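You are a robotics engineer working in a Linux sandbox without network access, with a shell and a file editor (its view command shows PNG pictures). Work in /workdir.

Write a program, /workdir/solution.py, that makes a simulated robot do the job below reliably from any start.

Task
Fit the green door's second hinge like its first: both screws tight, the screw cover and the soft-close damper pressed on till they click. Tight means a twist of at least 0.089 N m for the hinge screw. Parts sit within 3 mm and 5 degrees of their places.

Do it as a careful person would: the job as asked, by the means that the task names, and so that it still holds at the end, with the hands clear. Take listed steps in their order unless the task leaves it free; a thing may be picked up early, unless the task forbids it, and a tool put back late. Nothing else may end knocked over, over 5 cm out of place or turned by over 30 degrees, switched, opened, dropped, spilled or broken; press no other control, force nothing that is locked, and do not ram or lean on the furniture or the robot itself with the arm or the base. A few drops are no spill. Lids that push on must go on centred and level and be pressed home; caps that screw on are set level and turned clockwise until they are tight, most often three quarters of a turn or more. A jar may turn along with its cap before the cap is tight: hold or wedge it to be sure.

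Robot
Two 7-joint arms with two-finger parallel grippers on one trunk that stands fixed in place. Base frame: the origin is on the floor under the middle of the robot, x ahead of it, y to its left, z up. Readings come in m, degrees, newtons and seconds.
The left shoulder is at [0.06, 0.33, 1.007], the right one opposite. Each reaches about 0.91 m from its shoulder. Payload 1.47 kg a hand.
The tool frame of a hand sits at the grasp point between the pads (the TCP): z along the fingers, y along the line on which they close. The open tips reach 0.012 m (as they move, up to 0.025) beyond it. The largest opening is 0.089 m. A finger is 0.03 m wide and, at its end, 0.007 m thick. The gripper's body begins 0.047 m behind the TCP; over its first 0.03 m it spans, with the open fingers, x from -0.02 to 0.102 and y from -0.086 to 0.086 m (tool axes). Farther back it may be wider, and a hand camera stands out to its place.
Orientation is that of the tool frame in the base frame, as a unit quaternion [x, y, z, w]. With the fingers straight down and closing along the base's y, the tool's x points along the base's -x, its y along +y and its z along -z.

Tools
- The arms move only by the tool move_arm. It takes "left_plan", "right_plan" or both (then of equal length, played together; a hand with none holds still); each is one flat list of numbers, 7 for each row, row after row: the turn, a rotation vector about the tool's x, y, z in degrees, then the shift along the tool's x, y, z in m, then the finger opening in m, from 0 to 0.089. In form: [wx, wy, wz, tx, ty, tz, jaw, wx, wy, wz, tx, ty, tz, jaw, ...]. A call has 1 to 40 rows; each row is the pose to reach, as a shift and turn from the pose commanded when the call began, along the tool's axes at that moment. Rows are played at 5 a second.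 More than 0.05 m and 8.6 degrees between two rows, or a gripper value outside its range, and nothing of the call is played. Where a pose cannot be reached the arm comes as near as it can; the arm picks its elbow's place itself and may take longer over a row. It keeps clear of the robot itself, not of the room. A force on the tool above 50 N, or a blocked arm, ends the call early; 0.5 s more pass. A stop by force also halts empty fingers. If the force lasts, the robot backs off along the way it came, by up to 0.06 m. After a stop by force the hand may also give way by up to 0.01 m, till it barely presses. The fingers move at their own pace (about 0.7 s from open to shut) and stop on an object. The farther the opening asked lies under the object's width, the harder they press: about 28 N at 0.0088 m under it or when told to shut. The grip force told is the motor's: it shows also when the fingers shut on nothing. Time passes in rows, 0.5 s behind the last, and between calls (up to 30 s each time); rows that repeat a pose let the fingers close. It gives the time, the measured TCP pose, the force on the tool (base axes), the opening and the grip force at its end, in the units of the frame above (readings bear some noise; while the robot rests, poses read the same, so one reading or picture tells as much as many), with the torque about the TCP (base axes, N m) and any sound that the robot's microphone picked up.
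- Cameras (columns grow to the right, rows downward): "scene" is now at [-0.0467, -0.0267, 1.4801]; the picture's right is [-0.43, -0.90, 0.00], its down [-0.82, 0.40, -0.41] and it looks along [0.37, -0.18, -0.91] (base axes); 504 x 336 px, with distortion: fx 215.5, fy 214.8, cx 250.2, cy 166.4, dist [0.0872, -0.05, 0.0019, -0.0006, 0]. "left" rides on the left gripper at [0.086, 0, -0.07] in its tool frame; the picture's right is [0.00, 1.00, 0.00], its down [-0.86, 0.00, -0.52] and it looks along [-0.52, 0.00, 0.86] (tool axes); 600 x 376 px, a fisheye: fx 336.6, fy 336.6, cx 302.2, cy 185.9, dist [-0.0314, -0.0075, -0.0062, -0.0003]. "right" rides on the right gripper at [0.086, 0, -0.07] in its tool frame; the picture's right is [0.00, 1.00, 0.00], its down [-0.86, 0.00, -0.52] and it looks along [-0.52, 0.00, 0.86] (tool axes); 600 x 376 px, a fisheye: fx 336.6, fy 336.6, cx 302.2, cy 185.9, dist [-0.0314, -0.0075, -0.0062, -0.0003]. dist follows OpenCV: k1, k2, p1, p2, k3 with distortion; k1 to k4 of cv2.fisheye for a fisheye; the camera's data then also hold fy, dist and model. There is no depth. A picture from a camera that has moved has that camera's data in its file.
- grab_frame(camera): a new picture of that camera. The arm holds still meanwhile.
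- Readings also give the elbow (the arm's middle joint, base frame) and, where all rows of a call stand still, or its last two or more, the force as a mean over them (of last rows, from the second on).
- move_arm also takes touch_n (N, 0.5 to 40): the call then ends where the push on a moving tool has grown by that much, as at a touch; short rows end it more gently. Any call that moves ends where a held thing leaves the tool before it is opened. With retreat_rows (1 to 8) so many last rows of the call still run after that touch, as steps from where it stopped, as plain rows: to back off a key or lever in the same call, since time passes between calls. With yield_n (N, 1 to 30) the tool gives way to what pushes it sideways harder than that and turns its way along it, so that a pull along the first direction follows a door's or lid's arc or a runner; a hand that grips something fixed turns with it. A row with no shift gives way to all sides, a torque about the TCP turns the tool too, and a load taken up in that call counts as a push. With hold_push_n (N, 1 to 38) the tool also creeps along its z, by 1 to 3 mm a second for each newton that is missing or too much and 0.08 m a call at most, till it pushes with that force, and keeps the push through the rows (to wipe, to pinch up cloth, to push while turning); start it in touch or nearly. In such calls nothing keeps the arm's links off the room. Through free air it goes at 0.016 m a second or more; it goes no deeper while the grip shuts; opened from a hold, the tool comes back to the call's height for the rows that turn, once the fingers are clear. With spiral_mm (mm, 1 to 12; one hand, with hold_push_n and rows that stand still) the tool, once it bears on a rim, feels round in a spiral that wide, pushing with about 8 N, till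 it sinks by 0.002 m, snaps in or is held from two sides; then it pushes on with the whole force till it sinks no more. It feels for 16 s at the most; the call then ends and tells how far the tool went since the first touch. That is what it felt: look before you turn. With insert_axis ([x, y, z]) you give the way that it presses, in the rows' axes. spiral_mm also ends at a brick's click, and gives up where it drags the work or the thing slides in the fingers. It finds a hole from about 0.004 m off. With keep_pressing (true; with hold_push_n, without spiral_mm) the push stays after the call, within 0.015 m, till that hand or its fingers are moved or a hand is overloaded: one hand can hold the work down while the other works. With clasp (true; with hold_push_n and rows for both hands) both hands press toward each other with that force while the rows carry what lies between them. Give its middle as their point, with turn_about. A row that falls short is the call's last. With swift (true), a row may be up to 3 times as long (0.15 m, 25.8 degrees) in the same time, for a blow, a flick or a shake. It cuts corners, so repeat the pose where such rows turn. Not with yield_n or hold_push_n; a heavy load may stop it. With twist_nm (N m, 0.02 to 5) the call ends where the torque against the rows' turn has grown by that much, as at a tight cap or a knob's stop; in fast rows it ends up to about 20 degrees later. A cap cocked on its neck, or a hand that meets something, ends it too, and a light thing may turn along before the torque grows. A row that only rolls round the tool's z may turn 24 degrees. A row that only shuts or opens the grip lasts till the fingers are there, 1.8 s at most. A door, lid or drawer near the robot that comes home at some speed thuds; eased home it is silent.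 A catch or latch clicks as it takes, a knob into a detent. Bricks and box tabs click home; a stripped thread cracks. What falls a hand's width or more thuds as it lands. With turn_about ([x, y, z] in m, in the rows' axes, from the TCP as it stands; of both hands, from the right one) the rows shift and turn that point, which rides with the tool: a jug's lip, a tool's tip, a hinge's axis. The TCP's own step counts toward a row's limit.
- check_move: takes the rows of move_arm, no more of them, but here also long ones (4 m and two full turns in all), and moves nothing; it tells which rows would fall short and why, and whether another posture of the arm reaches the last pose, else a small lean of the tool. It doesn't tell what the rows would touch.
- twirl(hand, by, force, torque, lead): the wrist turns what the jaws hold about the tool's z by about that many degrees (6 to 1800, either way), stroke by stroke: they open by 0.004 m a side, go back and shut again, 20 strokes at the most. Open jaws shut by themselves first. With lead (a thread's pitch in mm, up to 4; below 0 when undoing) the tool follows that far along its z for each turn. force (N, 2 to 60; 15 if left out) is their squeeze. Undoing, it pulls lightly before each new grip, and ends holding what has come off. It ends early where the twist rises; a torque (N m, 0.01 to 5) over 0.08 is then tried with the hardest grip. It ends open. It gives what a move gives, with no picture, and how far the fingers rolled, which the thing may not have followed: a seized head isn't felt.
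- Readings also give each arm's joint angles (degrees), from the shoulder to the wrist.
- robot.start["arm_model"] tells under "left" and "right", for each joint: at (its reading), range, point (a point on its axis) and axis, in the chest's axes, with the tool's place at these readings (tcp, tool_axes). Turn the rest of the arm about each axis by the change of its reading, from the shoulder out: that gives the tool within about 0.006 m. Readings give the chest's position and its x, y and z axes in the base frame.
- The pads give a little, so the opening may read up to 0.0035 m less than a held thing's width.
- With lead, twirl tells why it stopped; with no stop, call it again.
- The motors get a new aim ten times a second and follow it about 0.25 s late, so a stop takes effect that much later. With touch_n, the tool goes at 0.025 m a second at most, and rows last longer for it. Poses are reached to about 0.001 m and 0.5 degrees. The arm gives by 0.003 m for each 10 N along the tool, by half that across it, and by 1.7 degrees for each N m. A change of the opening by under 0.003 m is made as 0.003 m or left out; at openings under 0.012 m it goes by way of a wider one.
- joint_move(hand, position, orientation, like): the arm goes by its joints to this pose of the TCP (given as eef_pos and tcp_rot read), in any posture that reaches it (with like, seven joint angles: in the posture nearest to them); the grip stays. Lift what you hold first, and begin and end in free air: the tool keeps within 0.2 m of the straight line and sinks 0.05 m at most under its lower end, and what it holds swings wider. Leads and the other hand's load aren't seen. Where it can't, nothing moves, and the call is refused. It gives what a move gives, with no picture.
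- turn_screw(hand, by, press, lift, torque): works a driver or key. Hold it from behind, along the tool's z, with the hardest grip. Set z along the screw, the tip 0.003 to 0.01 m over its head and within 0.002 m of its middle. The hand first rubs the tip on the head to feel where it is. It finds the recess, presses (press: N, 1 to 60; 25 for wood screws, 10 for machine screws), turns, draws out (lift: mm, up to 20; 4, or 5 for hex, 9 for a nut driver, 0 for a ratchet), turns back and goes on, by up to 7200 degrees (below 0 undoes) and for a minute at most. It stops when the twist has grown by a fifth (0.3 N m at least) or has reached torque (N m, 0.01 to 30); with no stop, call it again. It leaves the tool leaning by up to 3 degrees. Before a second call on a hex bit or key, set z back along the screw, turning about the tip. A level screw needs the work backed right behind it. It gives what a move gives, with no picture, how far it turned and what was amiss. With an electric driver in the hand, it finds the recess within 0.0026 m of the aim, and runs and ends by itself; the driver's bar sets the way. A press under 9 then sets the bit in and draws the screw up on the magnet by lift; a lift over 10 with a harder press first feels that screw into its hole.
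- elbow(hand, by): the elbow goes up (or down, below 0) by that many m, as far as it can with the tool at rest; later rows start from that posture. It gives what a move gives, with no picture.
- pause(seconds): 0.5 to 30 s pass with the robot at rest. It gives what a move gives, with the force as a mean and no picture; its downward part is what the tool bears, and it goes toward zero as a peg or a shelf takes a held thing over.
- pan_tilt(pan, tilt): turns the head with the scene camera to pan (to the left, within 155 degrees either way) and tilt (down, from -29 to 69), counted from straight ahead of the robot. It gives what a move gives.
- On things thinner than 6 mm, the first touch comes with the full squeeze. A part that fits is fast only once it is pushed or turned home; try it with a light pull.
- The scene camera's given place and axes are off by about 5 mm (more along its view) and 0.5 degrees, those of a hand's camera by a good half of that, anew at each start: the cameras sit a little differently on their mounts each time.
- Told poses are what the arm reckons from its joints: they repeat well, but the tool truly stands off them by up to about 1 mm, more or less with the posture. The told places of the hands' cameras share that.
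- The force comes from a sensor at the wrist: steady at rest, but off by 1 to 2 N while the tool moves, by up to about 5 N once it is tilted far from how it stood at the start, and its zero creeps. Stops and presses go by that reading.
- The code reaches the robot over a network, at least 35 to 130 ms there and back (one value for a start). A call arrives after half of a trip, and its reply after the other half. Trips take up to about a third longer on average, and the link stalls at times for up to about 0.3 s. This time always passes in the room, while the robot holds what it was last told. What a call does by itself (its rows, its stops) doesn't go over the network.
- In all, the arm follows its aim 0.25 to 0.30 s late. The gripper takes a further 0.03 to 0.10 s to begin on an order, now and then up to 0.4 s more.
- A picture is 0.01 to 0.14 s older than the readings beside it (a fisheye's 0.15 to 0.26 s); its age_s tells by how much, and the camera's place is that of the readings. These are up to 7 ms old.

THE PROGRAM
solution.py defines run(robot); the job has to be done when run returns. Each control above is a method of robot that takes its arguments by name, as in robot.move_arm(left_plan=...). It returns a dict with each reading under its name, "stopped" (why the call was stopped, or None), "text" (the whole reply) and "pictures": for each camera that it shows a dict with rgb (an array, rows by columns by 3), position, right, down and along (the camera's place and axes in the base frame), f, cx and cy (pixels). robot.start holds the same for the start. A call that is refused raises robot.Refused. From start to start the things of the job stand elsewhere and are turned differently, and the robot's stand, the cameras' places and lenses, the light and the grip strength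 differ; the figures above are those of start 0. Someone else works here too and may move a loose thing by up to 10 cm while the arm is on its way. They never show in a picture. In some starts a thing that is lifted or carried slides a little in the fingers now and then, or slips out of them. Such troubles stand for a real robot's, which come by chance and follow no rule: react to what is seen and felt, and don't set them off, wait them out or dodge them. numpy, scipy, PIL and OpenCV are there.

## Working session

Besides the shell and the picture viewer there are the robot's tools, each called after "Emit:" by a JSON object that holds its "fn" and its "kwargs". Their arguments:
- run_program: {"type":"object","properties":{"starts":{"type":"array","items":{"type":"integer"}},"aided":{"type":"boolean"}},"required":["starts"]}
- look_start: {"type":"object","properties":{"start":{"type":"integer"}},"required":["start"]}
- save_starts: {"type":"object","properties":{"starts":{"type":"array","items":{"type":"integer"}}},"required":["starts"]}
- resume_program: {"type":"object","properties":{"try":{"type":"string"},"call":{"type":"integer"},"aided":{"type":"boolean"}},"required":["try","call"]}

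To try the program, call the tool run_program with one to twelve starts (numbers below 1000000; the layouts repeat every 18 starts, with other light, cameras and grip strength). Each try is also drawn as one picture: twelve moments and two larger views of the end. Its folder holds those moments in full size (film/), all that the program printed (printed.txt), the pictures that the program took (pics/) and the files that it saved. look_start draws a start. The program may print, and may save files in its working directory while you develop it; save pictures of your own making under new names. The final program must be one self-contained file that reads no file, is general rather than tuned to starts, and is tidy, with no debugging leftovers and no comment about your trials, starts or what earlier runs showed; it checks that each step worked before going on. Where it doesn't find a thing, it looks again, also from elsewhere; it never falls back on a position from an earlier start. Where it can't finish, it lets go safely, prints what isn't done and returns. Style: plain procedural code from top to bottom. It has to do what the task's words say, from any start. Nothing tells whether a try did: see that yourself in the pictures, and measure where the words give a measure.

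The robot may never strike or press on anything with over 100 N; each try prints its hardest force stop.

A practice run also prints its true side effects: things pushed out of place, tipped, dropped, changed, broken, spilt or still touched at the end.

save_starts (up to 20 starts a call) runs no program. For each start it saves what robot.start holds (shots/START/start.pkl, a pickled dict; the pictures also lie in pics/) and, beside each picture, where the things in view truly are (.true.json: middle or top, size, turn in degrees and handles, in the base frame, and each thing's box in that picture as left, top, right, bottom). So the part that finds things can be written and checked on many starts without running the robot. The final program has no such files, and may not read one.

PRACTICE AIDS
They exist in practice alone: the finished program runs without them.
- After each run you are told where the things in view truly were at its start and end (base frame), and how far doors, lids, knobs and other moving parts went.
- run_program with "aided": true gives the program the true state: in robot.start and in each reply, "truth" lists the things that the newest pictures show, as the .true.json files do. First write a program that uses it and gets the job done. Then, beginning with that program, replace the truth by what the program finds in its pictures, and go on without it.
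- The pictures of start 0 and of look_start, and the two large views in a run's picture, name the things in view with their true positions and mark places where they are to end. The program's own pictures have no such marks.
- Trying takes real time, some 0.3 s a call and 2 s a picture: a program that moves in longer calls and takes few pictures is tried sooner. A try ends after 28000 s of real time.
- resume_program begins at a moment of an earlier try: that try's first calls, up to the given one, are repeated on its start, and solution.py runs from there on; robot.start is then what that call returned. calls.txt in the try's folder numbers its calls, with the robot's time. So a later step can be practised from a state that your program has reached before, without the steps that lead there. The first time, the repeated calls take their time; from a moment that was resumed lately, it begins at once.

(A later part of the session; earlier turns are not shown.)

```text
start 48: the program ran to its end; ended at 743 s after 338 calls; force stops 0; side effects: none; picture: runs/049_start48/film.png
truly, at the start (base frame, m): loose cup hinge middle [0.317, -0.281, 0.756], turned 100.0 degrees; hinge screw middle [0.33, -0.068, 0.743], turned 113.0 degrees; hinge screw middle [0.369, -0.203, 0.743], turned 156.0 degrees; hinge screw cover middle [0.255, -0.164, 0.745], turned 67.0 degrees; soft-close damper middle [0.284, 0.05, 0.751], turned 87.0 degrees; electric cross screwdriver middle [0.508, -0.296, 0.899], turned -60.0 degrees; way bar (green end pushed in: it drives in; red: o middle [0.504, -0.298, 0.848], slid to 0.005 (shut -0.005, open 0.005); electric cross screwdriver shaft middle [0.509, -0.295, 0.795], turned to 0.0 degrees (shut 0.0, open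 360.0); tool block middle [0.509, -0.295, 0.775], turned -60.0 degrees; handover label middle [0.433, 0.285, 0.8], turned -90.0 degrees; label feeder middle [0.474, 0.285, 0.77], turned -90.0 degrees; hinge leaflet middle [0.706, -0.095, 0.873], turned -92.0 degrees; handover box right inner wall middle [0.357, 0.382, 0.741], turned to -0.0 degrees (shut 90.0, open 0.0)
truly, at the end (base frame, m): loose cup hinge middle [0.388, -0.105, 0.767], turned -91.0 degrees; hinge screw cover middle [0.424, -0.106, 0.769], turned 89.0 degrees; soft-close damper middle [0.38, -0.105, 0.785], turned -91.0 degrees; handover box middle [0.357, 0.56, 0.741], turned -90.0 degrees; handover box back wall middle [0.438, 0.56, 0.741], turned to -0.0 degrees (shut 90.0, open 0.0); handover box front wall middle [0.276, 0.56, 0.741], turned to 0.0 degrees (shut 90.0, open 0.0); electric cross screwdriver middle [0.51, -0.295, 0.899], turned -60.0 degrees; handover box right outer wall middle [0.357, 0.447, 0.741], turned to -0.0 degrees (shut 90.0, open 0.0); handover box left outer wall middle [0.357, 0.673, 0.741], turned to -0.0 degrees (shut 90.0, open 0.0); handover box right back ear middle [0.437, 0.457, 0.741], turned to 0.0 degrees (shut 90.0, open 0.0); handover box left back ear middle [0.437, 0.662, 0.741], turned to 0.0 degrees (shut 90.0, open 0.0); handover box lid middle [0.518, 0.56, 0.741], turned to -0.0 degrees (shut 90.0, open 0.0); handover box right front ear middle [0.278, 0.458, 0.741], turned to -0.0 degrees (shut 90.0, open 0.0); handover box left front ear middle [0.278, 0.662, 0.741], turned to -0.0 degrees (shut 90.0, open 0.0); handover box right wall top middle [0.357, 0.414, 0.741], turned to -0.0 degrees (shut 90.0, open 0.0); handover box left wall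 top middle [0.357, 0.706, 0.741], turned to -0.0 degrees (shut 90.0, open 0.0)
truly, parts that move: way bar (green end pushed in: it drives in; red: o slides from -5 (shut) to 5 (open) mm: 5 at the start, 5 to 5 on the way, 5 at the end; electric cross screwdriver shaft turns from 0 (shut) to 360 (open) degrees: 0 at the start, -2904.8 to 0 on the way, -2902.8 at the end; handover box right inner wall turns from 90 (shut) to 0 (open) degrees: -0 at the start, -0 to -0 on the way, -0 at the end; handover box back wall turns from 90 (shut) to 0 (open) degrees: -0 at the start, -0 to -0 on the way, -0 at the end; handover box front wall turns from 90 (shut) to 0 (open) degrees: 0 at the start, 0 to 0 on the way, 0 at the end; handover box left outer wall turns from 90 (shut) to 0 (open) degrees: -0 at the start, -0 to -0 on the way, -0 at the end; handover box right outer wall turns from 90 (shut) to 0 (open) degrees: -0 at the start, -0 to -0 on the way, -0 at the end; handover box left back ear turns from 90 (shut) to 0 (open) degrees: 0 at the start, 0 to 0 on the way, 0 at the end
start the second screw: the second screw has slipped in the left hand
press the damper on: the damper has slipped in the right hand
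Done: the hinge is fitted.

start 49: the program ran to its end; ended at 555 s after 262 calls; force stops 0; side effects: none; picture: runs/049_start49/film.png
truly, at the start (base frame, m): loose cup hinge middle [0.389, -0.151, 0.762], turned -99.0 degrees; hinge screw middle [0.296, -0.244, 0.743], turned 85.0 degrees; hinge screw middle [0.335, 0.098, 0.743], turned -130.0 degrees; hinge screw cover middle [0.355, -0.259, 0.745], turned -155.0 degrees; soft-close damper middle [0.274, 0.131, 0.751], turned -146.0 degrees; electric cross screwdriver middle [0.495, -0.189, 0.899], turned -86.0 degrees; way bar (green end pushed in: it drives in; red: o middle [0.491, -0.189, 0.848], slid to 0.005 (shut -0.005, open 0.005); handover label middle [0.433, 0.385, 0.8], turned -90.0 degrees; electric cross screwdriver shaft middle [0.496, -0.189, 0.795], turned to 0.0 degrees (shut 0.0, open 360.0); tool block middle [0.496, -0.189, 0.775], turned -86.0 degrees; hinge leaflet middle [0.707, 0.022, 0.873], turned -92.0 degrees; label feeder middle [0.474, 0.385, 0.77], turned -90.0 degrees
truly, at the end (base frame, m): loose cup hinge middle [0.388, -0.005, 0.767], turned -91.0 degrees; hinge screw cover middle [0.424, -0.005, 0.769], turned -91.0 degrees; soft-close damper middle [0.38, -0.005, 0.785], turned -91.0 degrees; handover label middle [0.433, 0.385, 0.8], turned -90.0 degrees; handover box right outer wall middle [0.357, 0.547, 0.741], turned to -0.0 degrees (shut 90.0, open 0.0); handover box right wall top middle [0.357, 0.514, 0.741], turned to -0.0 degrees (shut 90.0, open 0.0); handover box right back ear middle [0.437, 0.557, 0.741], turned to 0.0 degrees (shut 90.0, open 0.0); handover box right inner wall middle [0.357, 0.482, 0.741], turned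 to -0.0 degrees (shut 90.0, open 0.0); handover box right front ear middle [0.278, 0.558, 0.741], turned to -0.0 degrees (shut 90.0, open 0.0); handover box middle [0.357, 0.66, 0.741], turned -90.0 degrees; handover box back wall middle [0.438, 0.66, 0.741], turned to -0.0 degrees (shut 90.0, open 0.0); handover box right lid wing middle [0.518, 0.566, 0.741], turned to 0.0 degrees (shut 90.0, open 0.0); handover box front wall middle [0.276, 0.66, 0.741], turned to 0.0 degrees (shut 90.0, open 0.0); label feeder middle [0.474, 0.385, 0.77], turned -90.0 degrees; handover box lid middle [0.518, 0.66, 0.741], turned to -0.0 degrees (shut 90.0, open 0.0); handover box left back ear middle [0.437, 0.762, 0.741], turned to 0.0 degrees (shut 90.0, open 0.0)
truly, parts that move: way bar (green end pushed in: it drives in; red: o slides from -5 (shut) to 5 (open) mm: 5 at the start, 5 to 5 on the way, 5 at the end; electric cross screwdriver shaft turns from 0 (shut) to 360 (open) degrees: 0 at the start, -2809.3 to 0 on the way, -2807.7 at the end; handover box right outer wall turns from 90 (shut) to 0 (open) degrees: -0 at the start, -0 to -0 on the way, -0 at the end; handover box right wall top turns from 90 (shut) to 0 (open) degrees: -0 at the start, -0 to -0 on the way, -0 at the end; handover box right back ear turns from 90 (shut) to 0 (open) degrees: 0 at the start, 0 to 0 on the way, 0 at the end; handover box right inner wall turns from 90 (shut) to 0 (open) degrees: -0 at the start, -0 to -0 on the way, -0 at the end; handover box right front ear turns from 90 (shut) to 0 (open) degrees: -0 at the start, -0 to -0 on the way, -0 at the end; handover box back wall turns from 90 (shut) to 0 (open) degrees: -0 at the start, -0 to -0 on the way, -0 at the end
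Done: the hinge is fitted.

start 50: the program ran to its end; ended at 891 s after 428 calls; force stops 0; side effects: none; picture: runs/049_start50/film.png
truly, at the start (base frame, m): loose cup hinge middle [0.302, 0.0, 0.752], turned 156.0 degrees; hinge screw middle [0.375, 0.023, 0.743], turned 171.0 degrees; hinge screw middle [0.376, -0.172, 0.743], turned -154.0 degrees; hinge screw cover middle [0.278, -0.231, 0.745], turned 95.0 degrees; soft-close damper middle [0.323, 0.211, 0.751], turned -163.0 degrees; electric cross screwdriver middle [0.486, -0.247, 0.899], turned -105.0 degrees; way bar (green end pushed in: it drives in; red: o middle [0.482, -0.246, 0.848], slid to 0.005 (shut -0.005, open 0.005); electric cross screwdriver shaft middle [0.487, -0.247, 0.795], turned to 0.0 degrees (shut 0.0, open 360.0); tool block middle [0.487, -0.247, 0.775], turned -105.0 degrees; handover label middle [0.433, 0.335, 0.8], turned -90.0 degrees; hinge leaflet middle [0.709, -0.015, 0.873], turned -90.0 degrees; label feeder middle [0.474, 0.335, 0.77], turned -90.0 degrees
truly, at the end (base frame, m): loose cup hinge middle [0.388, -0.055, 0.767], turned -91.0 degrees; hinge screw cover middle [0.424, -0.055, 0.769], turned -89.0 degrees; soft-close damper middle [0.38, -0.055, 0.785], turned -91.0 degrees; handover box middle [0.357, 0.61, 0.741], turned -90.0 degrees; handover box right outer wall middle [0.357, 0.497, 0.741], turned to -0.0 degrees (shut 90.0, open 0.0); handover box back wall middle [0.438, 0.61, 0.741], turned to -0.0 degrees (shut 90.0, open 0.0); handover box right back ear middle [0.437, 0.507, 0.741], turned to 0.0 degrees (shut 90.0, open 0.0); handover box right wall top middle [0.357, 0.464, 0.741], turned to -0.0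 degrees (shut 90.0, open 0.0); handover box front wall middle [0.276, 0.61, 0.741], turned to 0.0 degrees (shut 90.0, open 0.0); handover box right front ear middle [0.278, 0.508, 0.741], turned to -0.0 degrees (shut 90.0, open 0.0); handover box right inner wall middle [0.357, 0.432, 0.741], turned to -0.0 degrees (shut 90.0, open 0.0); handover label middle [0.433, 0.335, 0.8], turned -90.0 degrees; handover box right lid wing middle [0.518, 0.516, 0.741], turned to 0.0 degrees (shut 90.0, open 0.0); handover box lid middle [0.518, 0.61, 0.741], turned to -0.0 degrees (shut 90.0, open 0.0); handover box left back ear middle [0.437, 0.712, 0.741], turned to 0.0 degrees (shut 90.0, open 0.0); handover box left outer wall middle [0.357, 0.723, 0.741], turned to -0.0 degrees (shut 90.0, open 0.0)
truly, parts that move: way bar (green end pushed in: it drives in; red: o slides from -5 (shut) to 5 (open) mm: 5 at the start, 5 to 5 on the way, 5 at the end; electric cross screwdriver shaft turns from 0 (shut) to 360 (open) degrees: 0 at the start, -2876.8 to 0 on the way, -2876.8 at the end; handover box right outer wall turns from 90 (shut) to 0 (open) degrees: -0 at the start, -0 to -0 on the way, -0 at the end; handover box back wall turns from 90 (shut) to 0 (open) degrees: -0 at the start, -0 to -0 on the way, -0 at the end; handover box right back ear turns from 90 (shut) to 0 (open) degrees: 0 at the start, 0 to 0 on the way, 0 at the end; handover box right wall top turns from 90 (shut) to 0 (open) degrees: -0 at the start, -0 to -0 on the way, -0 at the end; handover box front wall turns from 90 (shut) to 0 (open) degrees: 0 at the start, 0 to 0 on the way, 0 at the end; handover box right front ear turns from 90 (shut) to 0 (open) degrees: -0 at the start, -0 to -0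 on the way, -0 at the end
start the second screw: the second screw has slipped in the left hand
start the second screw: the second screw has slipped in the right hand
press the cover on: the cover does not click
Done: the hinge is fitted.

start 51: the program ran to its end; ended at 897 s after 459 calls; force stops 0; side effects: none; picture: runs/049_start51/film.png
truly, at the start (base frame, m): loose cup hinge middle [0.35, -0.334, 0.752], turned -39.0 degrees; hinge screw middle [0.358, 0.038, 0.743], turned -139.0 degrees; hinge screw middle [0.323, -0.016, 0.743], turned -167.0 degrees; hinge screw cover middle [0.316, -0.097, 0.745], turned 167.0 degrees; soft-close damper middle [0.359, 0.124, 0.751], turned 74.0 degrees; electric cross screwdriver middle [0.557, -0.28, 0.899], turned -88.0 degrees; way bar (green end pushed in: it drives in; red: o middle [0.552, -0.28, 0.848], slid to 0.005 (shut -0.005, open 0.005); electric cross screwdriver shaft middle [0.557, -0.28, 0.795], turned to 0.0 degrees (shut 0.0, open 360.0); tool block middle [0.558, -0.28, 0.775], turned -88.0 degrees; handover label middle [0.483, 0.285, 0.8], turned -90.0 degrees; label feeder middle [0.524, 0.285, 0.77], turned -90.0 degrees; hinge leaflet middle [0.759, -0.065, 0.873], turned -90.0 degrees; handover box right inner wall middle [0.407, 0.382, 0.741], turned to -0.0 degrees (shut 90.0, open 0.0); handover box right wall top middle [0.407, 0.414, 0.741], turned to -0.0 degrees (shut 90.0, open 0.0)
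truly, at the end (base frame, m): loose cup hinge middle [0.438, -0.105, 0.767], turned -90.0 degrees; hinge screw middle [0.474, -0.083, 0.76], turned 146.0 degrees; hinge screw middle [0.474, -0.128, 0.76], turned -62.0 degrees; hinge screw cover middle [0.474, -0.105, 0.769], turned 90.0 degrees; soft-close damper middle [0.43, -0.105, 0.785], turned -90.0 degrees; handover box middle [0.407, 0.56, 0.741], turned -90.0 degrees; handover box front wall middle [0.326, 0.56, 0.741], turned to 0.0 degrees (shut 90.0, open 0.0); handover box back wall middle [0.488, 0.56, 0.741], turned to -0.0 degrees (shut 90.0, open 0.0); handover box right front ear middle [0.328, 0.458, 0.741], turned to -0.0 degrees (shut 90.0, open 0.0); handover box left front ear middle [0.328, 0.662, 0.741], turned to -0.0 degrees (shut 90.0, open 0.0); handover box right outer wall middle [0.407, 0.447, 0.741], turned to -0.0 degrees (shut 90.0, open 0.0); handover box left outer wall middle [0.407, 0.673, 0.741], turned to -0.0 degrees (shut 90.0, open 0.0); handover box right back ear middle [0.487, 0.457, 0.741], turned to 0.0 degrees (shut 90.0, open 0.0); handover box left back ear middle [0.487, 0.662, 0.741], turned to 0.0 degrees (shut 90.0, open 0.0); handover box right wall top middle [0.407, 0.414, 0.741], turned to -0.0 degrees (shut 90.0, open 0.0); handover box left wall top middle [0.407, 0.706, 0.741], turned to -0.0 degrees (shut 90.0, open 0.0)
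truly, parts that move: way bar (green end pushed in: it drives in; red: o slides from -5 (shut) to 5 (open) mm: 5 at the start, 5 to 5 on the way, 5 at the end; electric cross screwdriver shaft turns from 0 (shut) to 360 (open) degrees: 0 at the start, -2865 to 0 on the way, -2865 at the end; handover box right inner wall turns from 90 (shut) to 0 (open) degrees: -0 at the start, -0 to -0 on the way, -0 at the end; handover box right wall top turns from 90 (shut) to 0 (open) degrees: -0 at the start, -0 to -0 on the way, -0 at the end; handover box front wall turns from 90 (shut) to 0 (open) degrees: 0 at the start, 0 to 0 on the way, 0 at the end; handover box back wall turns from 90 (shut) to 0 (open) degrees: -0 at the start, -0 to -0 on the way, -0 at the end; handover box right front ear turns from 90 (shut) to 0 (open) degrees: -0 at the start, -0 to -0 on the way, -0 at the end; handover box left front ear turns from 90 (shut) to 0 (open) degrees: -0 at the start, -0 to -0 on the way, -0 at the end
lay the parts out: the first screw has slipped in the left hand
seat the hinge: the hinge does not go in
start the second screw: the second screw has slipped in the left hand
start the second screw: the second screw has slipped in the left hand
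Done: the hinge is fitted.

start 52: the program ran to its end; ended at 686 s after 324 calls; force stops 0; side effects: none; picture: runs/049_start52/film.png
truly, at the start (base frame, m): loose cup hinge middle [0.392, -0.088, 0.765], turned 63.0 degrees; hinge screw middle [0.355, 0.029, 0.743], turned -139.0 degrees; hinge screw middle [0.429, -0.226, 0.743], turned -136.0 degrees; hinge screw cover middle [0.333, -0.173, 0.745], turned -161.0 degrees; soft-close damper middle [0.286, 0.044, 0.751], turned -36.0 degrees; electric cross screwdriver middle [0.517, -0.231, 0.899], turned -83.0 degrees; way bar (green end pushed in: it drives in; red: o middle [0.513, -0.232, 0.848], slid to 0.005 (shut -0.005, open 0.005); electric cross screwdriver shaft middle [0.518, -0.231, 0.795], turned to 0.0 degrees (shut 0.0, open 360.0); tool block middle [0.519, -0.231, 0.775], turned -83.0 degrees; hinge leaflet middle [0.708, -0.01, 0.873], turned -89.0 degrees; handover label middle [0.433, 0.335, 0.8], turned -90.0 degrees; label feeder middle [0.473, 0.335, 0.77], turned -90.0 degrees; manifold leaflet middle [0.936, -0.355, 0.873], turned 90.0 degrees
truly, at the end (base frame, m): loose cup hinge middle [0.388, -0.055, 0.767], turned -90.0 degrees; hinge screw middle [0.424, -0.032, 0.76], turned 163.0 degrees; hinge screw middle [0.424, -0.078, 0.76], turned -165.0 degrees; hinge screw cover middle [0.424, -0.055, 0.769], turned 90.0 degrees; soft-close damper middle [0.38, -0.055, 0.785], turned -90.0 degrees; handover box middle [0.357, 0.61, 0.741], turned -90.0 degrees; handover box right outer wall middle [0.357, 0.497, 0.741], turned to -0.0 degrees (shut 90.0, open 0.0); handover box back wall middle [0.438, 0.61, 0.741], turned to -0.0 degrees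 (shut 90.0, open 0.0); handover box right back ear middle [0.437, 0.508, 0.741], turned to 0.0 degrees (shut 90.0, open 0.0); handover box right wall top middle [0.357, 0.464, 0.741], turned to -0.0 degrees (shut 90.0, open 0.0); handover box right front ear middle [0.277, 0.508, 0.741], turned to -0.0 degrees (shut 90.0, open 0.0); handover box front wall middle [0.276, 0.61, 0.741], turned to 0.0 degrees (shut 90.0, open 0.0); handover box right inner wall middle [0.357, 0.432, 0.741], turned to -0.0 degrees (shut 90.0, open 0.0); handover label middle [0.433, 0.335, 0.8], turned -90.0 degrees; handover box right lid wing middle [0.518, 0.517, 0.741], turned to 0.0 degrees (shut 90.0, open 0.0); handover box lid middle [0.517, 0.61, 0.741], turned to -0.0 degrees (shut 90.0, open 0.0)
truly, parts that move: way bar (green end pushed in: it drives in; red: o slides from -5 (shut) to 5 (open) mm: 5 at the start, 5 to 5 on the way, 5 at the end; electric cross screwdriver shaft turns from 0 (shut) to 360 (open) degrees: 0 at the start, -2813.7 to 0 on the way, -2811.8 at the end; handover box right outer wall turns from 90 (shut) to 0 (open) degrees: -0 at the start, -0 to -0 on the way, -0 at the end; handover box back wall turns from 90 (shut) to 0 (open) degrees: -0 at the start, -0 to -0 on the way, -0 at the end; handover box right back ear turns from 90 (shut) to 0 (open) degrees: 0 at the start, 0 to 0 on the way, 0 at the end; handover box right wall top turns from 90 (shut) to 0 (open) degrees: -0 at the start, -0 to -0 on the way, -0 at the end; handover box front wall turns from 90 (shut) to 0 (open) degrees: 0 at the start, 0 to 0 on the way, 0 at the end; handover box right front ear turns from 90 (shut) to 0 (open) degrees: -0 at the start, -0 to -0 on the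 way, -0 at the end
lay the parts out: the second screw has slipped in the right hand
start the first screw: the first screw has slipped in the left hand
Done: the hinge is fitted.

start 53: the program ran to its end; ended at 1408 s after 713 calls; force stops 0; side effects: none; picture: runs/049_start53/film.png
truly, at the start (base frame, m): loose cup hinge middle [0.335, -0.288, 0.752], turned -78.0 degrees; hinge screw middle [0.334, 0.047, 0.744], turned -174.0 degrees; hinge screw middle [0.285, 0.099, 0.743], turned 59.0 degrees; hinge screw cover middle [0.366, 0.159, 0.745], turned -83.0 degrees; soft-close damper middle [0.3, -0.03, 0.751], turned -73.0 degrees; electric cross screwdriver middle [0.478, -0.219, 0.899], turned -121.0 degrees; way bar (green end pushed in: it drives in; red: o middle [0.474, -0.216, 0.848], slid to 0.005 (shut -0.005, open 0.005); handover label middle [0.433, 0.335, 0.8], turned -90.0 degrees; electric cross screwdriver shaft middle [0.479, -0.219, 0.795], turned to 0.0 degrees (shut 0.0, open 360.0); label feeder middle [0.474, 0.335, 0.77], turned -90.0 degrees; tool block middle [0.479, -0.219, 0.775], turned -121.0 degrees; handover box right inner wall middle [0.357, 0.432, 0.741], turned to -0.0 degrees (shut 90.0, open 0.0); hinge leaflet middle [0.709, -0.015, 0.873], turned -90.0 degrees; handover box right wall top middle [0.357, 0.464, 0.741], turned to -0.0 degrees (shut 90.0, open 0.0); handover box right outer wall middle [0.357, 0.497, 0.741], turned to -0.0 degrees (shut 90.0, open 0.0); handover box right back ear middle [0.437, 0.507, 0.741], turned to 0.0 degrees (shut 90.0, open 0.0)
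truly, at the end (base frame, m): loose cup hinge middle [0.388, -0.055, 0.767], turned -90.0 degrees; hinge screw middle [0.424, -0.078, 0.76], turned -83.0 degrees; hinge screw middle [0.424, -0.033, 0.76], turned 168.0 degrees; hinge screw cover middle [0.424, -0.055, 0.77], turned 90.0 degrees; soft-close damper middle [0.38, -0.055, 0.785], turned -90.0 degrees; handover box middle [0.357, 0.61, 0.741], turned -90.0 degrees; handover box right outer wall middle [0.357, 0.497, 0.741], turned to -0.0 degrees (shut 90.0, open 0.0); handover box back wall middle [0.438, 0.61, 0.741], turned to -0.0 degrees (shut 90.0, open 0.0); handover box right back ear middle [0.437, 0.507, 0.741], turned to 0.0 degrees (shut 90.0, open 0.0); handover box right wall top middle [0.357, 0.464, 0.741], turned to -0.0 degrees (shut 90.0, open 0.0); handover box right front ear middle [0.278, 0.508, 0.741], turned to -0.0 degrees (shut 90.0, open 0.0); handover box front wall middle [0.276, 0.61, 0.741], turned to 0.0 degrees (shut 90.0, open 0.0); handover box right inner wall middle [0.357, 0.432, 0.741], turned to -0.0 degrees (shut 90.0, open 0.0); handover label middle [0.433, 0.335, 0.8], turned -90.0 degrees; handover box right lid wing middle [0.518, 0.516, 0.741], turned to 0.0 degrees (shut 90.0, open 0.0); handover box lid middle [0.518, 0.61, 0.741], turned to -0.0 degrees (shut 90.0, open 0.0)
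truly, parts that move: way bar (green end pushed in: it drives in; red: o slides from -5 (shut) to 5 (open) mm: 5 at the start, 5 to 5 on the way, 5 at the end; electric cross screwdriver shaft turns from 0 (shut) to 360 (open) degrees: 0 at the start, -2900 to 0 on the way, -2900 at the end; handover box right inner wall turns from 90 (shut) to 0 (open) degrees: -0 at the start, -0 to -0 on the way, -0 at the end; handover box right wall top turns from 90 (shut) to 0 (open) degrees: -0 at the start, -0 to -0 on the way, -0 at the end; handover box right outer wall turns from 90 (shut) to 0 (open) degrees: -0 at the start, -0 to -0 on the way, -0 at the end; handover box right back ear turns from 90 (shut) to 0 (open) degrees: 0 at the start, 0 to 0 on the way, 0 at the end; handover box back wall turns from 90 (shut) to 0 (open) degrees: -0 at the start, -0 to -0 on the way, -0 at the end; handover box front wall turns from 90 (shut) to 0 (open) degrees: 0 at the start, 0 to 0 on the way, 0 at the end
start the first screw: the first screw has slipped in the right hand
start the first screw: the first screw has slipped in the right hand
start the first screw: the first screw does not take
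Done: the hinge is fitted.
```

```bash
cd /workdir && ls runs | tail -15 && ls runs/049_start46 && cat runs/049_start46/printed.txt | head -50 && wc -l runs/049_start46/calls.txt && md5sum solution.py
```

```text
046_start41
047_start41
048_start41
049_start42
049_start43
049_start44
049_start45
049_start46
049_start47
049_start48
049_start49
049_start50
049_start51
049_start52
049_start53
calls.txt
film
film.png
pics
printed.txt
solution.py
seat the hinge: the hinge has slipped in the right hand
seat the hinge: not to be seen: hinge, damper, cover, first screw, second screw
seat the hinge: not to be seen: hinge, damper, cover, first screw, second screw
seat the hinge: not to be seen: hinge, damper, cover, first screw, second screw
seat the hinge: not to be seen: hinge, damper, cover, first screw, second screw
seat the hinge: not to be seen: hinge, damper, cover, first screw, second screw
Not done: seat the hinge; start the first screw; start the second screw; tighten the first screw; tighten the second screw; put the driver back; press the cover on; press the damper on; look the hinge over
541 runs/049_start46/calls.txt
5d46a93a170bf78072218a4f7f7a86ba  solution.py
```

View /workdir/runs/049_start46/film.png

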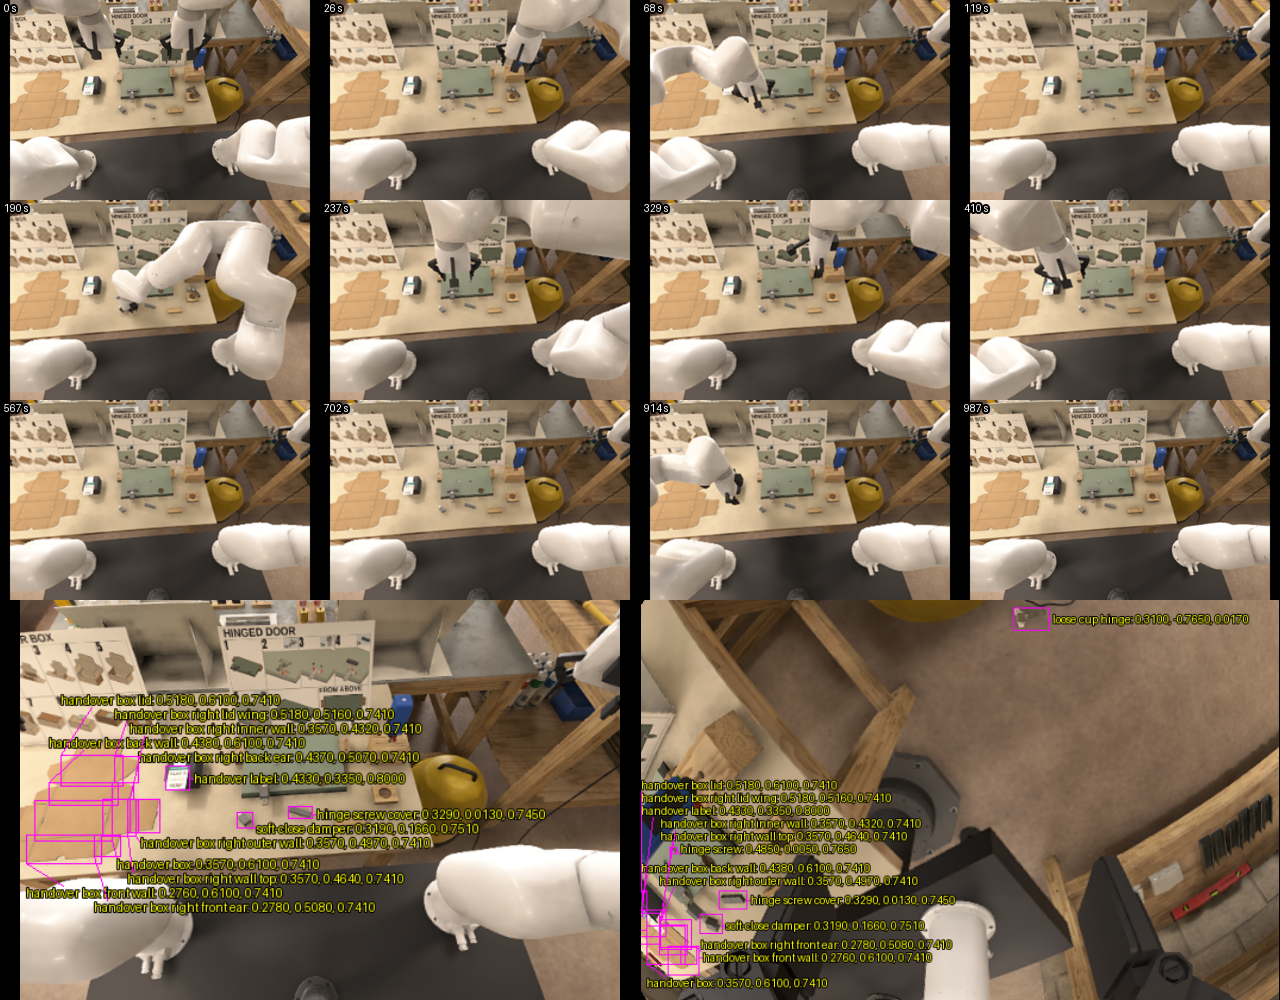

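```bash
cd /workdir && cut -c1-220 runs/049_start46/calls.txt | awk '{print}' | sed -n '225,330p'; ls runs/049_start46/pics | wc -l; ls runs/049_start46/film
```

```text
225 433.5 s joint_move
226 435.5 s move_arm
227 435.6 s grab_frame
228 437.0 s move_arm
229 439.7 s joint_move
230 442.4 s joint_move
231 445.3 s move_arm
232 445.3 s grab_frame
233 446.7 s move_arm
234 448.9 s joint_move
235 450.9 s move_arm
236 450.9 s grab_frame
237 452.3 s move_arm
238 454.8 s joint_move
239 456.8 s move_arm
240 456.9 s grab_frame
241 458.3 s move_arm
242 462.8 s joint_move
243 464.8 s move_arm
244 464.9 s grab_frame
245 471.7 s move_arm
246 474.4 s joint_move
247 475.9 s joint_move
248 477.5 s move_arm
249 477.5 s grab_frame
250 478.7 s move_arm
251 480.4 s joint_move
252 482.0 s move_arm
253 482.0 s grab_frame
254 483.1 s move_arm
255 485.8 s joint_move
256 487.4 s move_arm
257 487.4 s grab_frame
258 488.5 s move_arm
259 491.8 s joint_move
260 493.4 s move_arm
261 493.5 s grab_frame
262 494.5 s move_arm
263 497.1 s joint_move
264 499.8 s joint_move
265 502.2 s move_arm
266 502.2 s grab_frame
267 503.3 s move_arm
268 505.4 s joint_move
269 507.0 s move_arm
270 507.0 s grab_frame
271 508.1 s move_arm
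272 510.5 s joint_move
273 512.1 s move_arm
274 512.2 s grab_frame
275 513.2 s move_arm
276 517.7 s joint_move
277 519.4 s move_arm
278 519.4 s grab_frame
279 528.9 s pause
280 529.9 s move_arm
281 532.5 s joint_move
282 536.0 s joint_move
283 538.0 s move_arm
284 538.0 s grab_frame
285 539.4 s move_arm
286 541.7 s joint_move
287 544.5 s move_arm
288 544.6 s grab_frame
289 546.0 s move_arm
290 549.4 s joint_move
291 552.7 s joint_move
292 554.7 s move_arm
293 554.8 s grab_frame
294 556.2 s move_arm
295 557.9 s joint_move
296 560.0 s move_arm
297 560.0 s grab_frame
298 563.7 s move_arm
299 567.2 s joint_move
300 568.9 s joint_move
301 570.9 s move_arm
302 570.9 s grab_frame
303 572.3 s move_arm
304 574.1 s joint_move
305 576.2 s move_arm
306 576.2 s grab_frame
307 577.6 s move_arm
308 580.4 s joint_move
309 582.4 s move_arm
310 582.5 s grab_frame
311 583.9 s move_arm
312 587.2 s joint_move
313 589.3 s move_arm
314 589.3 s grab_frame
315 590.7 s move_arm
316 593.3 s joint_move
317 596.0 s joint_move
318 598.9 s move_arm
319 598.9 s grab_frame
320 600.3 s move_arm
321 602.5 s joint_move
322 604.5 s move_arm
323 604.5 s grab_frame
324 606.0 s move_arm
325 608.4 s joint_move
326 610.4 s move_arm
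327 610.5 s grab_frame
328 611.9 s move_arm
329 616.4 s joint_move
330 618.5 s move_arm
250
00_0s.png
01_26s.png
02_68s.png
03_119s.png
04_190s.png
05_237s.png
06_329s.png
07_410s.png
08_567s.png
09_702s.png
10_914s.png
11_987s.png
```

```bash
cd /workdir && cat src/40_motion.py && cat src/90_run.py
```

```text
# ---------------------------------------------------------------- moving the arms

def note(reply, *hands):
    """Keeps a reply as the last reading. The hands named are taken to be commanded to where they now are."""
    STATE["reading"] = reply
    STATE["heard"] += str(reply.get("heard") or "")
    STATE["aim"].update({hand: tool_pose(hand) for hand in hands})
    return reply


def tool_pose(hand):
    reading = STATE["reading"]
    return frame(reading[hand + "_eef_pos"], Rotation.from_quat(reading[hand + "_tcp_rot"]).as_matrix())


def opening(hand):
    return float(STATE["reading"][hand + "_gripper_width"])


def facing_of(pose):
    """The heading that the camera's side has once the tool's lean is taken out."""
    return heading((pose[0, 0] - pose[1, 1], pose[1, 0] + pose[0, 1]))


def twist_of(hand, pose):
    """About what the last joint has to give for this pose: 0 with the camera facing away from the shoulder."""
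    wrist = apply(pose, [0, 0, -0.22])
    return wrap(heading(wrist - SHOULDER[hand]) - facing_of(pose))


def swing(hand, start, end):
    """The turn about the vertical from one pose to the other that keeps the last joint off its end stops."""
    bearings = [heading(apply(pose, [0, 0, -0.22]) - SHOULDER[hand]) for pose in (start, end)]
    return wrap(bearings[1] - bearings[0]) - (twist_of(hand, end) - twist_of(hand, start))


def between(hand, start, end, stride=0.04, degrees=8.0):
    """Evenly spaced poses from start (left out) to end."""
    spin = swing(hand, start, end)
    if abs(wrap(spin)) < 30 and apart(start, end) < 0.05 and abs(spin) > 320:
        spin = wrap(spin)
    lean = Rotation.from_matrix((inv(turn("z", spin) @ start) @ end)[:3, :3]).as_rotvec()
    way = end[:3, 3] - start[:3, 3]
    count = int(np.ceil(max(1, np.linalg.norm(way) / stride, (abs(spin) + np.degrees(np.linalg.norm(lean))) / degrees)))
    return [frame(start[:3, 3] + t * way, (turn("z", t * spin) @ start @ nudge(np.r_[0, 0, 0, t * lean]))[:3, :3])
            for t in np.arange(1, count + 1) / count]


def rows_for(hand, poses, jaw):
    start, rows = inv(STATE["aim"][hand]), []
    for pose in poses:
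        step = start @ pose
        rows += [*Rotation.from_matrix(step[:3, :3]).as_rotvec(degrees=True), *step[:3, 3], jaw]
    return [float(value) for value in rows]


def check_hold(hand):
    if hand in STATE["held"] and (abs(opening(hand) - STATE["width"][hand]) > 0.0025 or "left the tool" in str(STATE["reading"]["stopped"])):
        name = STATE["held"][hand][0]
        STATE["fallen"].add(name)
        raise Slip(f"the {name} has slipped in the {hand} hand")


def play(robot, hand, poses, jaw=None, **options):
    """Sends the hand through these poses. Returns the last reply."""
    if jaw is not None:
        STATE["jaw"][hand] = float(np.clip(jaw, 0.0, OPEN))
    for first in range(0, len(poses), 38):
        leg = poses[first:first + 38]
        reply = note(robot.move_arm(**{hand + "_plan": rows_for(hand, leg, STATE["jaw"][hand])}, **options), hand)
        check_hold(hand)
        if reply["stopped"]:
            break
        distance, angle = miss(hand, leg[-1])
        if distance < 0.0015 and angle < 1.5 and "hold_push_n" not in options:
            # The arm lands with some scatter about its command, so only a part of the miss is believed.
            STATE["aim"][hand] = leg[-1] @ nudge(0.3 * as_six(inv(leg[-1]) @ tool_pose(hand)))
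    return STATE["reading"]


def miss(hand, goal):
    error = inv(goal) @ tool_pose(hand)
    return np.linalg.norm(error[:3, 3]), angle_of(error)


def move(robot, hand, *stops, jaw=None, stride=0.04, rest=1, **options):
    """Moves in straight legs through the stops. Tells whether the hand got there."""
    poses = [STATE["aim"][hand]]
    for stop in stops:
        poses += between(hand, poses[-1], stop, stride)
    reply = play(robot, hand, poses[1:] + poses[-1:] * rest, jaw, **options)
    distance, angle = miss(hand, stops[-1])
    return not reply["stopped"] and distance < 0.004 and angle < 2.0


def set_jaw(robot, hand, jaw):
    play(robot, hand, [STATE["aim"][hand]] * 2, jaw)
    return opening(hand)


def look(robot, hand):
    picture = robot.grab_frame(camera=hand)["pictures"][hand]
    return make_view(picture, hand, tool_pose(hand), opening(hand), [STATE["held"][hand]] if hand in STATE["held"] else [])


def take_posture(robot, hand, pose):
    """Goes by the joints into the plain posture: elbow up, and never swung in behind the trunk."""
    sign = 1 if hand == "right" else -1
    inward = sign * heading(pose[:3, 3] - SHOULDER[hand])
    like = [max(inward, 10), -20, min(inward - 10, 0), 120, 0, 75, sign * twist_of(hand, pose)]
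    note(robot.joint_move(hand=hand, position=pose[:3, 3].tolist(), like=[float(v) for v in like],
                          orientation=Rotation.from_matrix(pose[:3, :3]).as_quat().tolist()), hand)

# ---------------------------------------------------------------- the job

STEPS = [("find the things", survey),
         ("lay the parts out", lay_out),
         ("seat the hinge", seat_hinge),
         ("start the first screw", lambda robot: start_screw(robot, 0)),
         ("start the second screw", lambda robot: start_screw(robot, 1)),
         ("tighten the first screw", lambda robot: tighten(robot, 0)),
         ("tighten the second screw", lambda robot: tighten(robot, 1)),
         ("put the driver back", put_driver_back),
         ("press the cover on", lambda robot: press_on(robot, "cover")),
         ("press the damper on", lambda robot: press_on(robot, "damper")),
         ("look the hinge over", look_over)]


def free_hands(robot):
    """Lays down what the hands still hold and takes them out of the way."""
    for hand in ("right", "left"):
        if hand in STATE["held"] and opening(hand) < 0.0015:
            # A screw may still hang between the shut fingers; it is to fall from here and not from high up.
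            del STATE["held"][hand]
            set_jaw(robot, hand, 0.015)
        if hand in STATE["held"]:
            STATE["width"][hand] = opening(hand)
        else:
            park(robot, hand)
    for hand, (name, _) in list(STATE["held"].items()):
        if name == "driver":
            put_driver_back(robot)
        else:
            lay_down(robot, hand)
        park(robot, hand)


def recover(robot):
    """After a setback: empties the hands and finds out anew where the loose things are."""
    note(robot.pause(seconds=1.0), *HANDS)
    free_hands(robot)
    if "tool block" in STATE["things"]:
        if "driver" not in STATE["things"]:
            find_driver(robot, look_round(robot, HIGH_LOOKS, (0.0, 0.0), CRUISE))
        if loose_parts():
            find_parts(robot, loose_parts())


def work(robot, steps):
    """Does the steps in their order, each until it is done or the same trouble keeps coming back.
    Returns the titles of those that are not done."""
    for index, (title, step) in enumerate(steps):
        troubles = []
        while True:
            try:
                if troubles:
                    recover(robot)
                step(robot)
                break
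            except (Setback, robot.Refused) as trouble:
                print(f"{title}: {trouble}")
                troubles.append(str(trouble))
                if len(troubles) == 30 or (troubles.count(str(trouble)) == 5 and not isinstance(trouble, Slip)):
                    return [title for title, _ in steps[index:]]
    return []


def run(robot):
    STATE.update({"jaw": dict.fromkeys(HANDS, OPEN), "mount": dict.fromkeys(HANDS, NOMINAL_MOUNT), "aim": {}, "heard": "",
                  "things": {}, "held": {}, "width": {}, "misses": dict.fromkeys(LOOSE_PARTS, 0),
                  "fallen": set(), "fitted": set(), "tight": set()})
    note(robot.start, *HANDS)
    undone = work(robot, STEPS)
    undone += work(robot, [("take the hands away", free_hands)])
    print("Not done: " + "; ".join(undone) if undone else "Done: the hinge is fitted.")
```

```bash
cd /workdir && sed -n '120,200p' runs/049_start46/calls.txt | paste - - - ; ls runs/049_start46/pics | paste - - - - - - | sed -n '1,22p'
```

```text
120 251.8 s move_arm	121 253.5 s joint_move	122 255.5 s move_arm
123 255.6 s grab_frame	124 259.5 s move_arm	125 262.9 s joint_move
126 264.4 s joint_move	127 266.4 s move_arm	128 266.5 s grab_frame
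129 267.9 s move_arm	130 269.6 s joint_move	131 271.6 s move_arm
132 271.6 s grab_frame	133 273.1 s move_arm	134 275.8 s joint_move
135 277.8 s move_arm	136 277.9 s grab_frame	137 279.3 s move_arm
138 282.6 s joint_move	139 284.7 s move_arm	140 284.7 s grab_frame
141 286.1 s move_arm	142 288.9 s joint_move	143 291.6 s joint_move
144 294.4 s move_arm	145 294.4 s grab_frame	146 295.9 s move_arm
147 298.0 s joint_move	148 300.0 s move_arm	149 300.0 s grab_frame
150 301.5 s move_arm	151 303.9 s joint_move	152 305.9 s move_arm
153 306.0 s grab_frame	154 307.4 s move_arm	155 311.9 s joint_move
156 314.0 s move_arm	157 314.0 s grab_frame	158 320.3 s move_arm
159 323.1 s joint_move	160 324.6 s joint_move	161 326.2 s move_arm
162 326.3 s grab_frame	163 327.3 s move_arm	164 329.0 s joint_move
165 330.6 s move_arm	166 330.6 s grab_frame	167 331.7 s move_arm
168 334.4 s joint_move	169 336.0 s move_arm	170 336.1 s grab_frame
171 337.1 s move_arm	172 340.4 s joint_move	173 342.1 s move_arm
174 342.1 s grab_frame	175 343.1 s move_arm	176 345.7 s joint_move
177 347.7 s joint_move	178 349.3 s move_arm	179 349.4 s grab_frame
180 350.6 s move_arm	181 352.7 s joint_move	182 354.3 s move_arm
183 354.3 s grab_frame	184 355.4 s move_arm	185 357.8 s joint_move
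186 359.4 s move_arm	187 359.4 s grab_frame	188 360.5 s move_arm
189 365.0 s joint_move	190 366.6 s move_arm	191 366.7 s grab_frame
192 374.9 s pause	193 375.9 s move_arm	194 378.6 s joint_move
195 382.0 s joint_move	196 384.0 s move_arm	197 384.1 s grab_frame
198 385.5 s move_arm	199 387.7 s joint_move	200 390.6 s move_arm
000_left.json	000_left.png	000_right.json	000_right.png	000_scene.json	000_scene.png
006_left.json	006_left.png	010_left.json	010_left.png	015_right.json	015_right.png
018_right.json	018_right.png	022_right.json	022_right.png	024_right.json	024_right.png
028_right.json	028_right.png	031_right.json	031_right.png	035_right.json	035_right.png
040_right.json	040_right.png	047_left.json	047_left.png	052_left.json	052_left.png
059_right.json	059_right.png	064_right.json	064_right.png	070_left.json	070_left.png
075_left.json	075_left.png	080_left.json	080_left.png	082_left.json	082_left.png
099_right.json	099_right.png	101_right.json	101_right.png	116_right.json	116_right.png
120_right.json	120_right.png	133_right.json	133_right.png	138_right.json	138_right.png
144_left.json	144_left.png	148_left.json	148_left.png	154_right.json	154_right.png
158_right.json	158_right.png	162_right.json	162_right.png	167_right.json	167_right.png
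173_left.json	173_left.png	177_left.json	177_left.png	181_left.json	181_left.png
186_left.json	186_left.png	191_right.json	191_right.png	196_right.json	196_right.png
200_right.json	200_right.png	204_right.json	204_right.png	210_left.json	210_left.png
214_left.json	214_left.png	218_left.json	218_left.png	223_left.json	223_left.png
229_right.json	229_right.png	234_right.json	234_right.png	239_left.json	239_left.png
243_left.json	243_left.png	249_right.json	249_right.png	253_right.json	253_right.png
257_right.json	257_right.png	262_right.json	262_right.png	267_left.json	267_left.png
271_left.json	271_left.png	276_left.json	276_left.png	280_left.json	280_left.png
285_right.json	285_right.png	290_right.json	290_right.png	294_right.json	294_right.png
298_right.json	298_right.png	303_left.json	303_left.png	307_left.json	307_left.png
312_left.json	312_left.png	316_left.json	316_left.png	323_right.json	323_right.png
```

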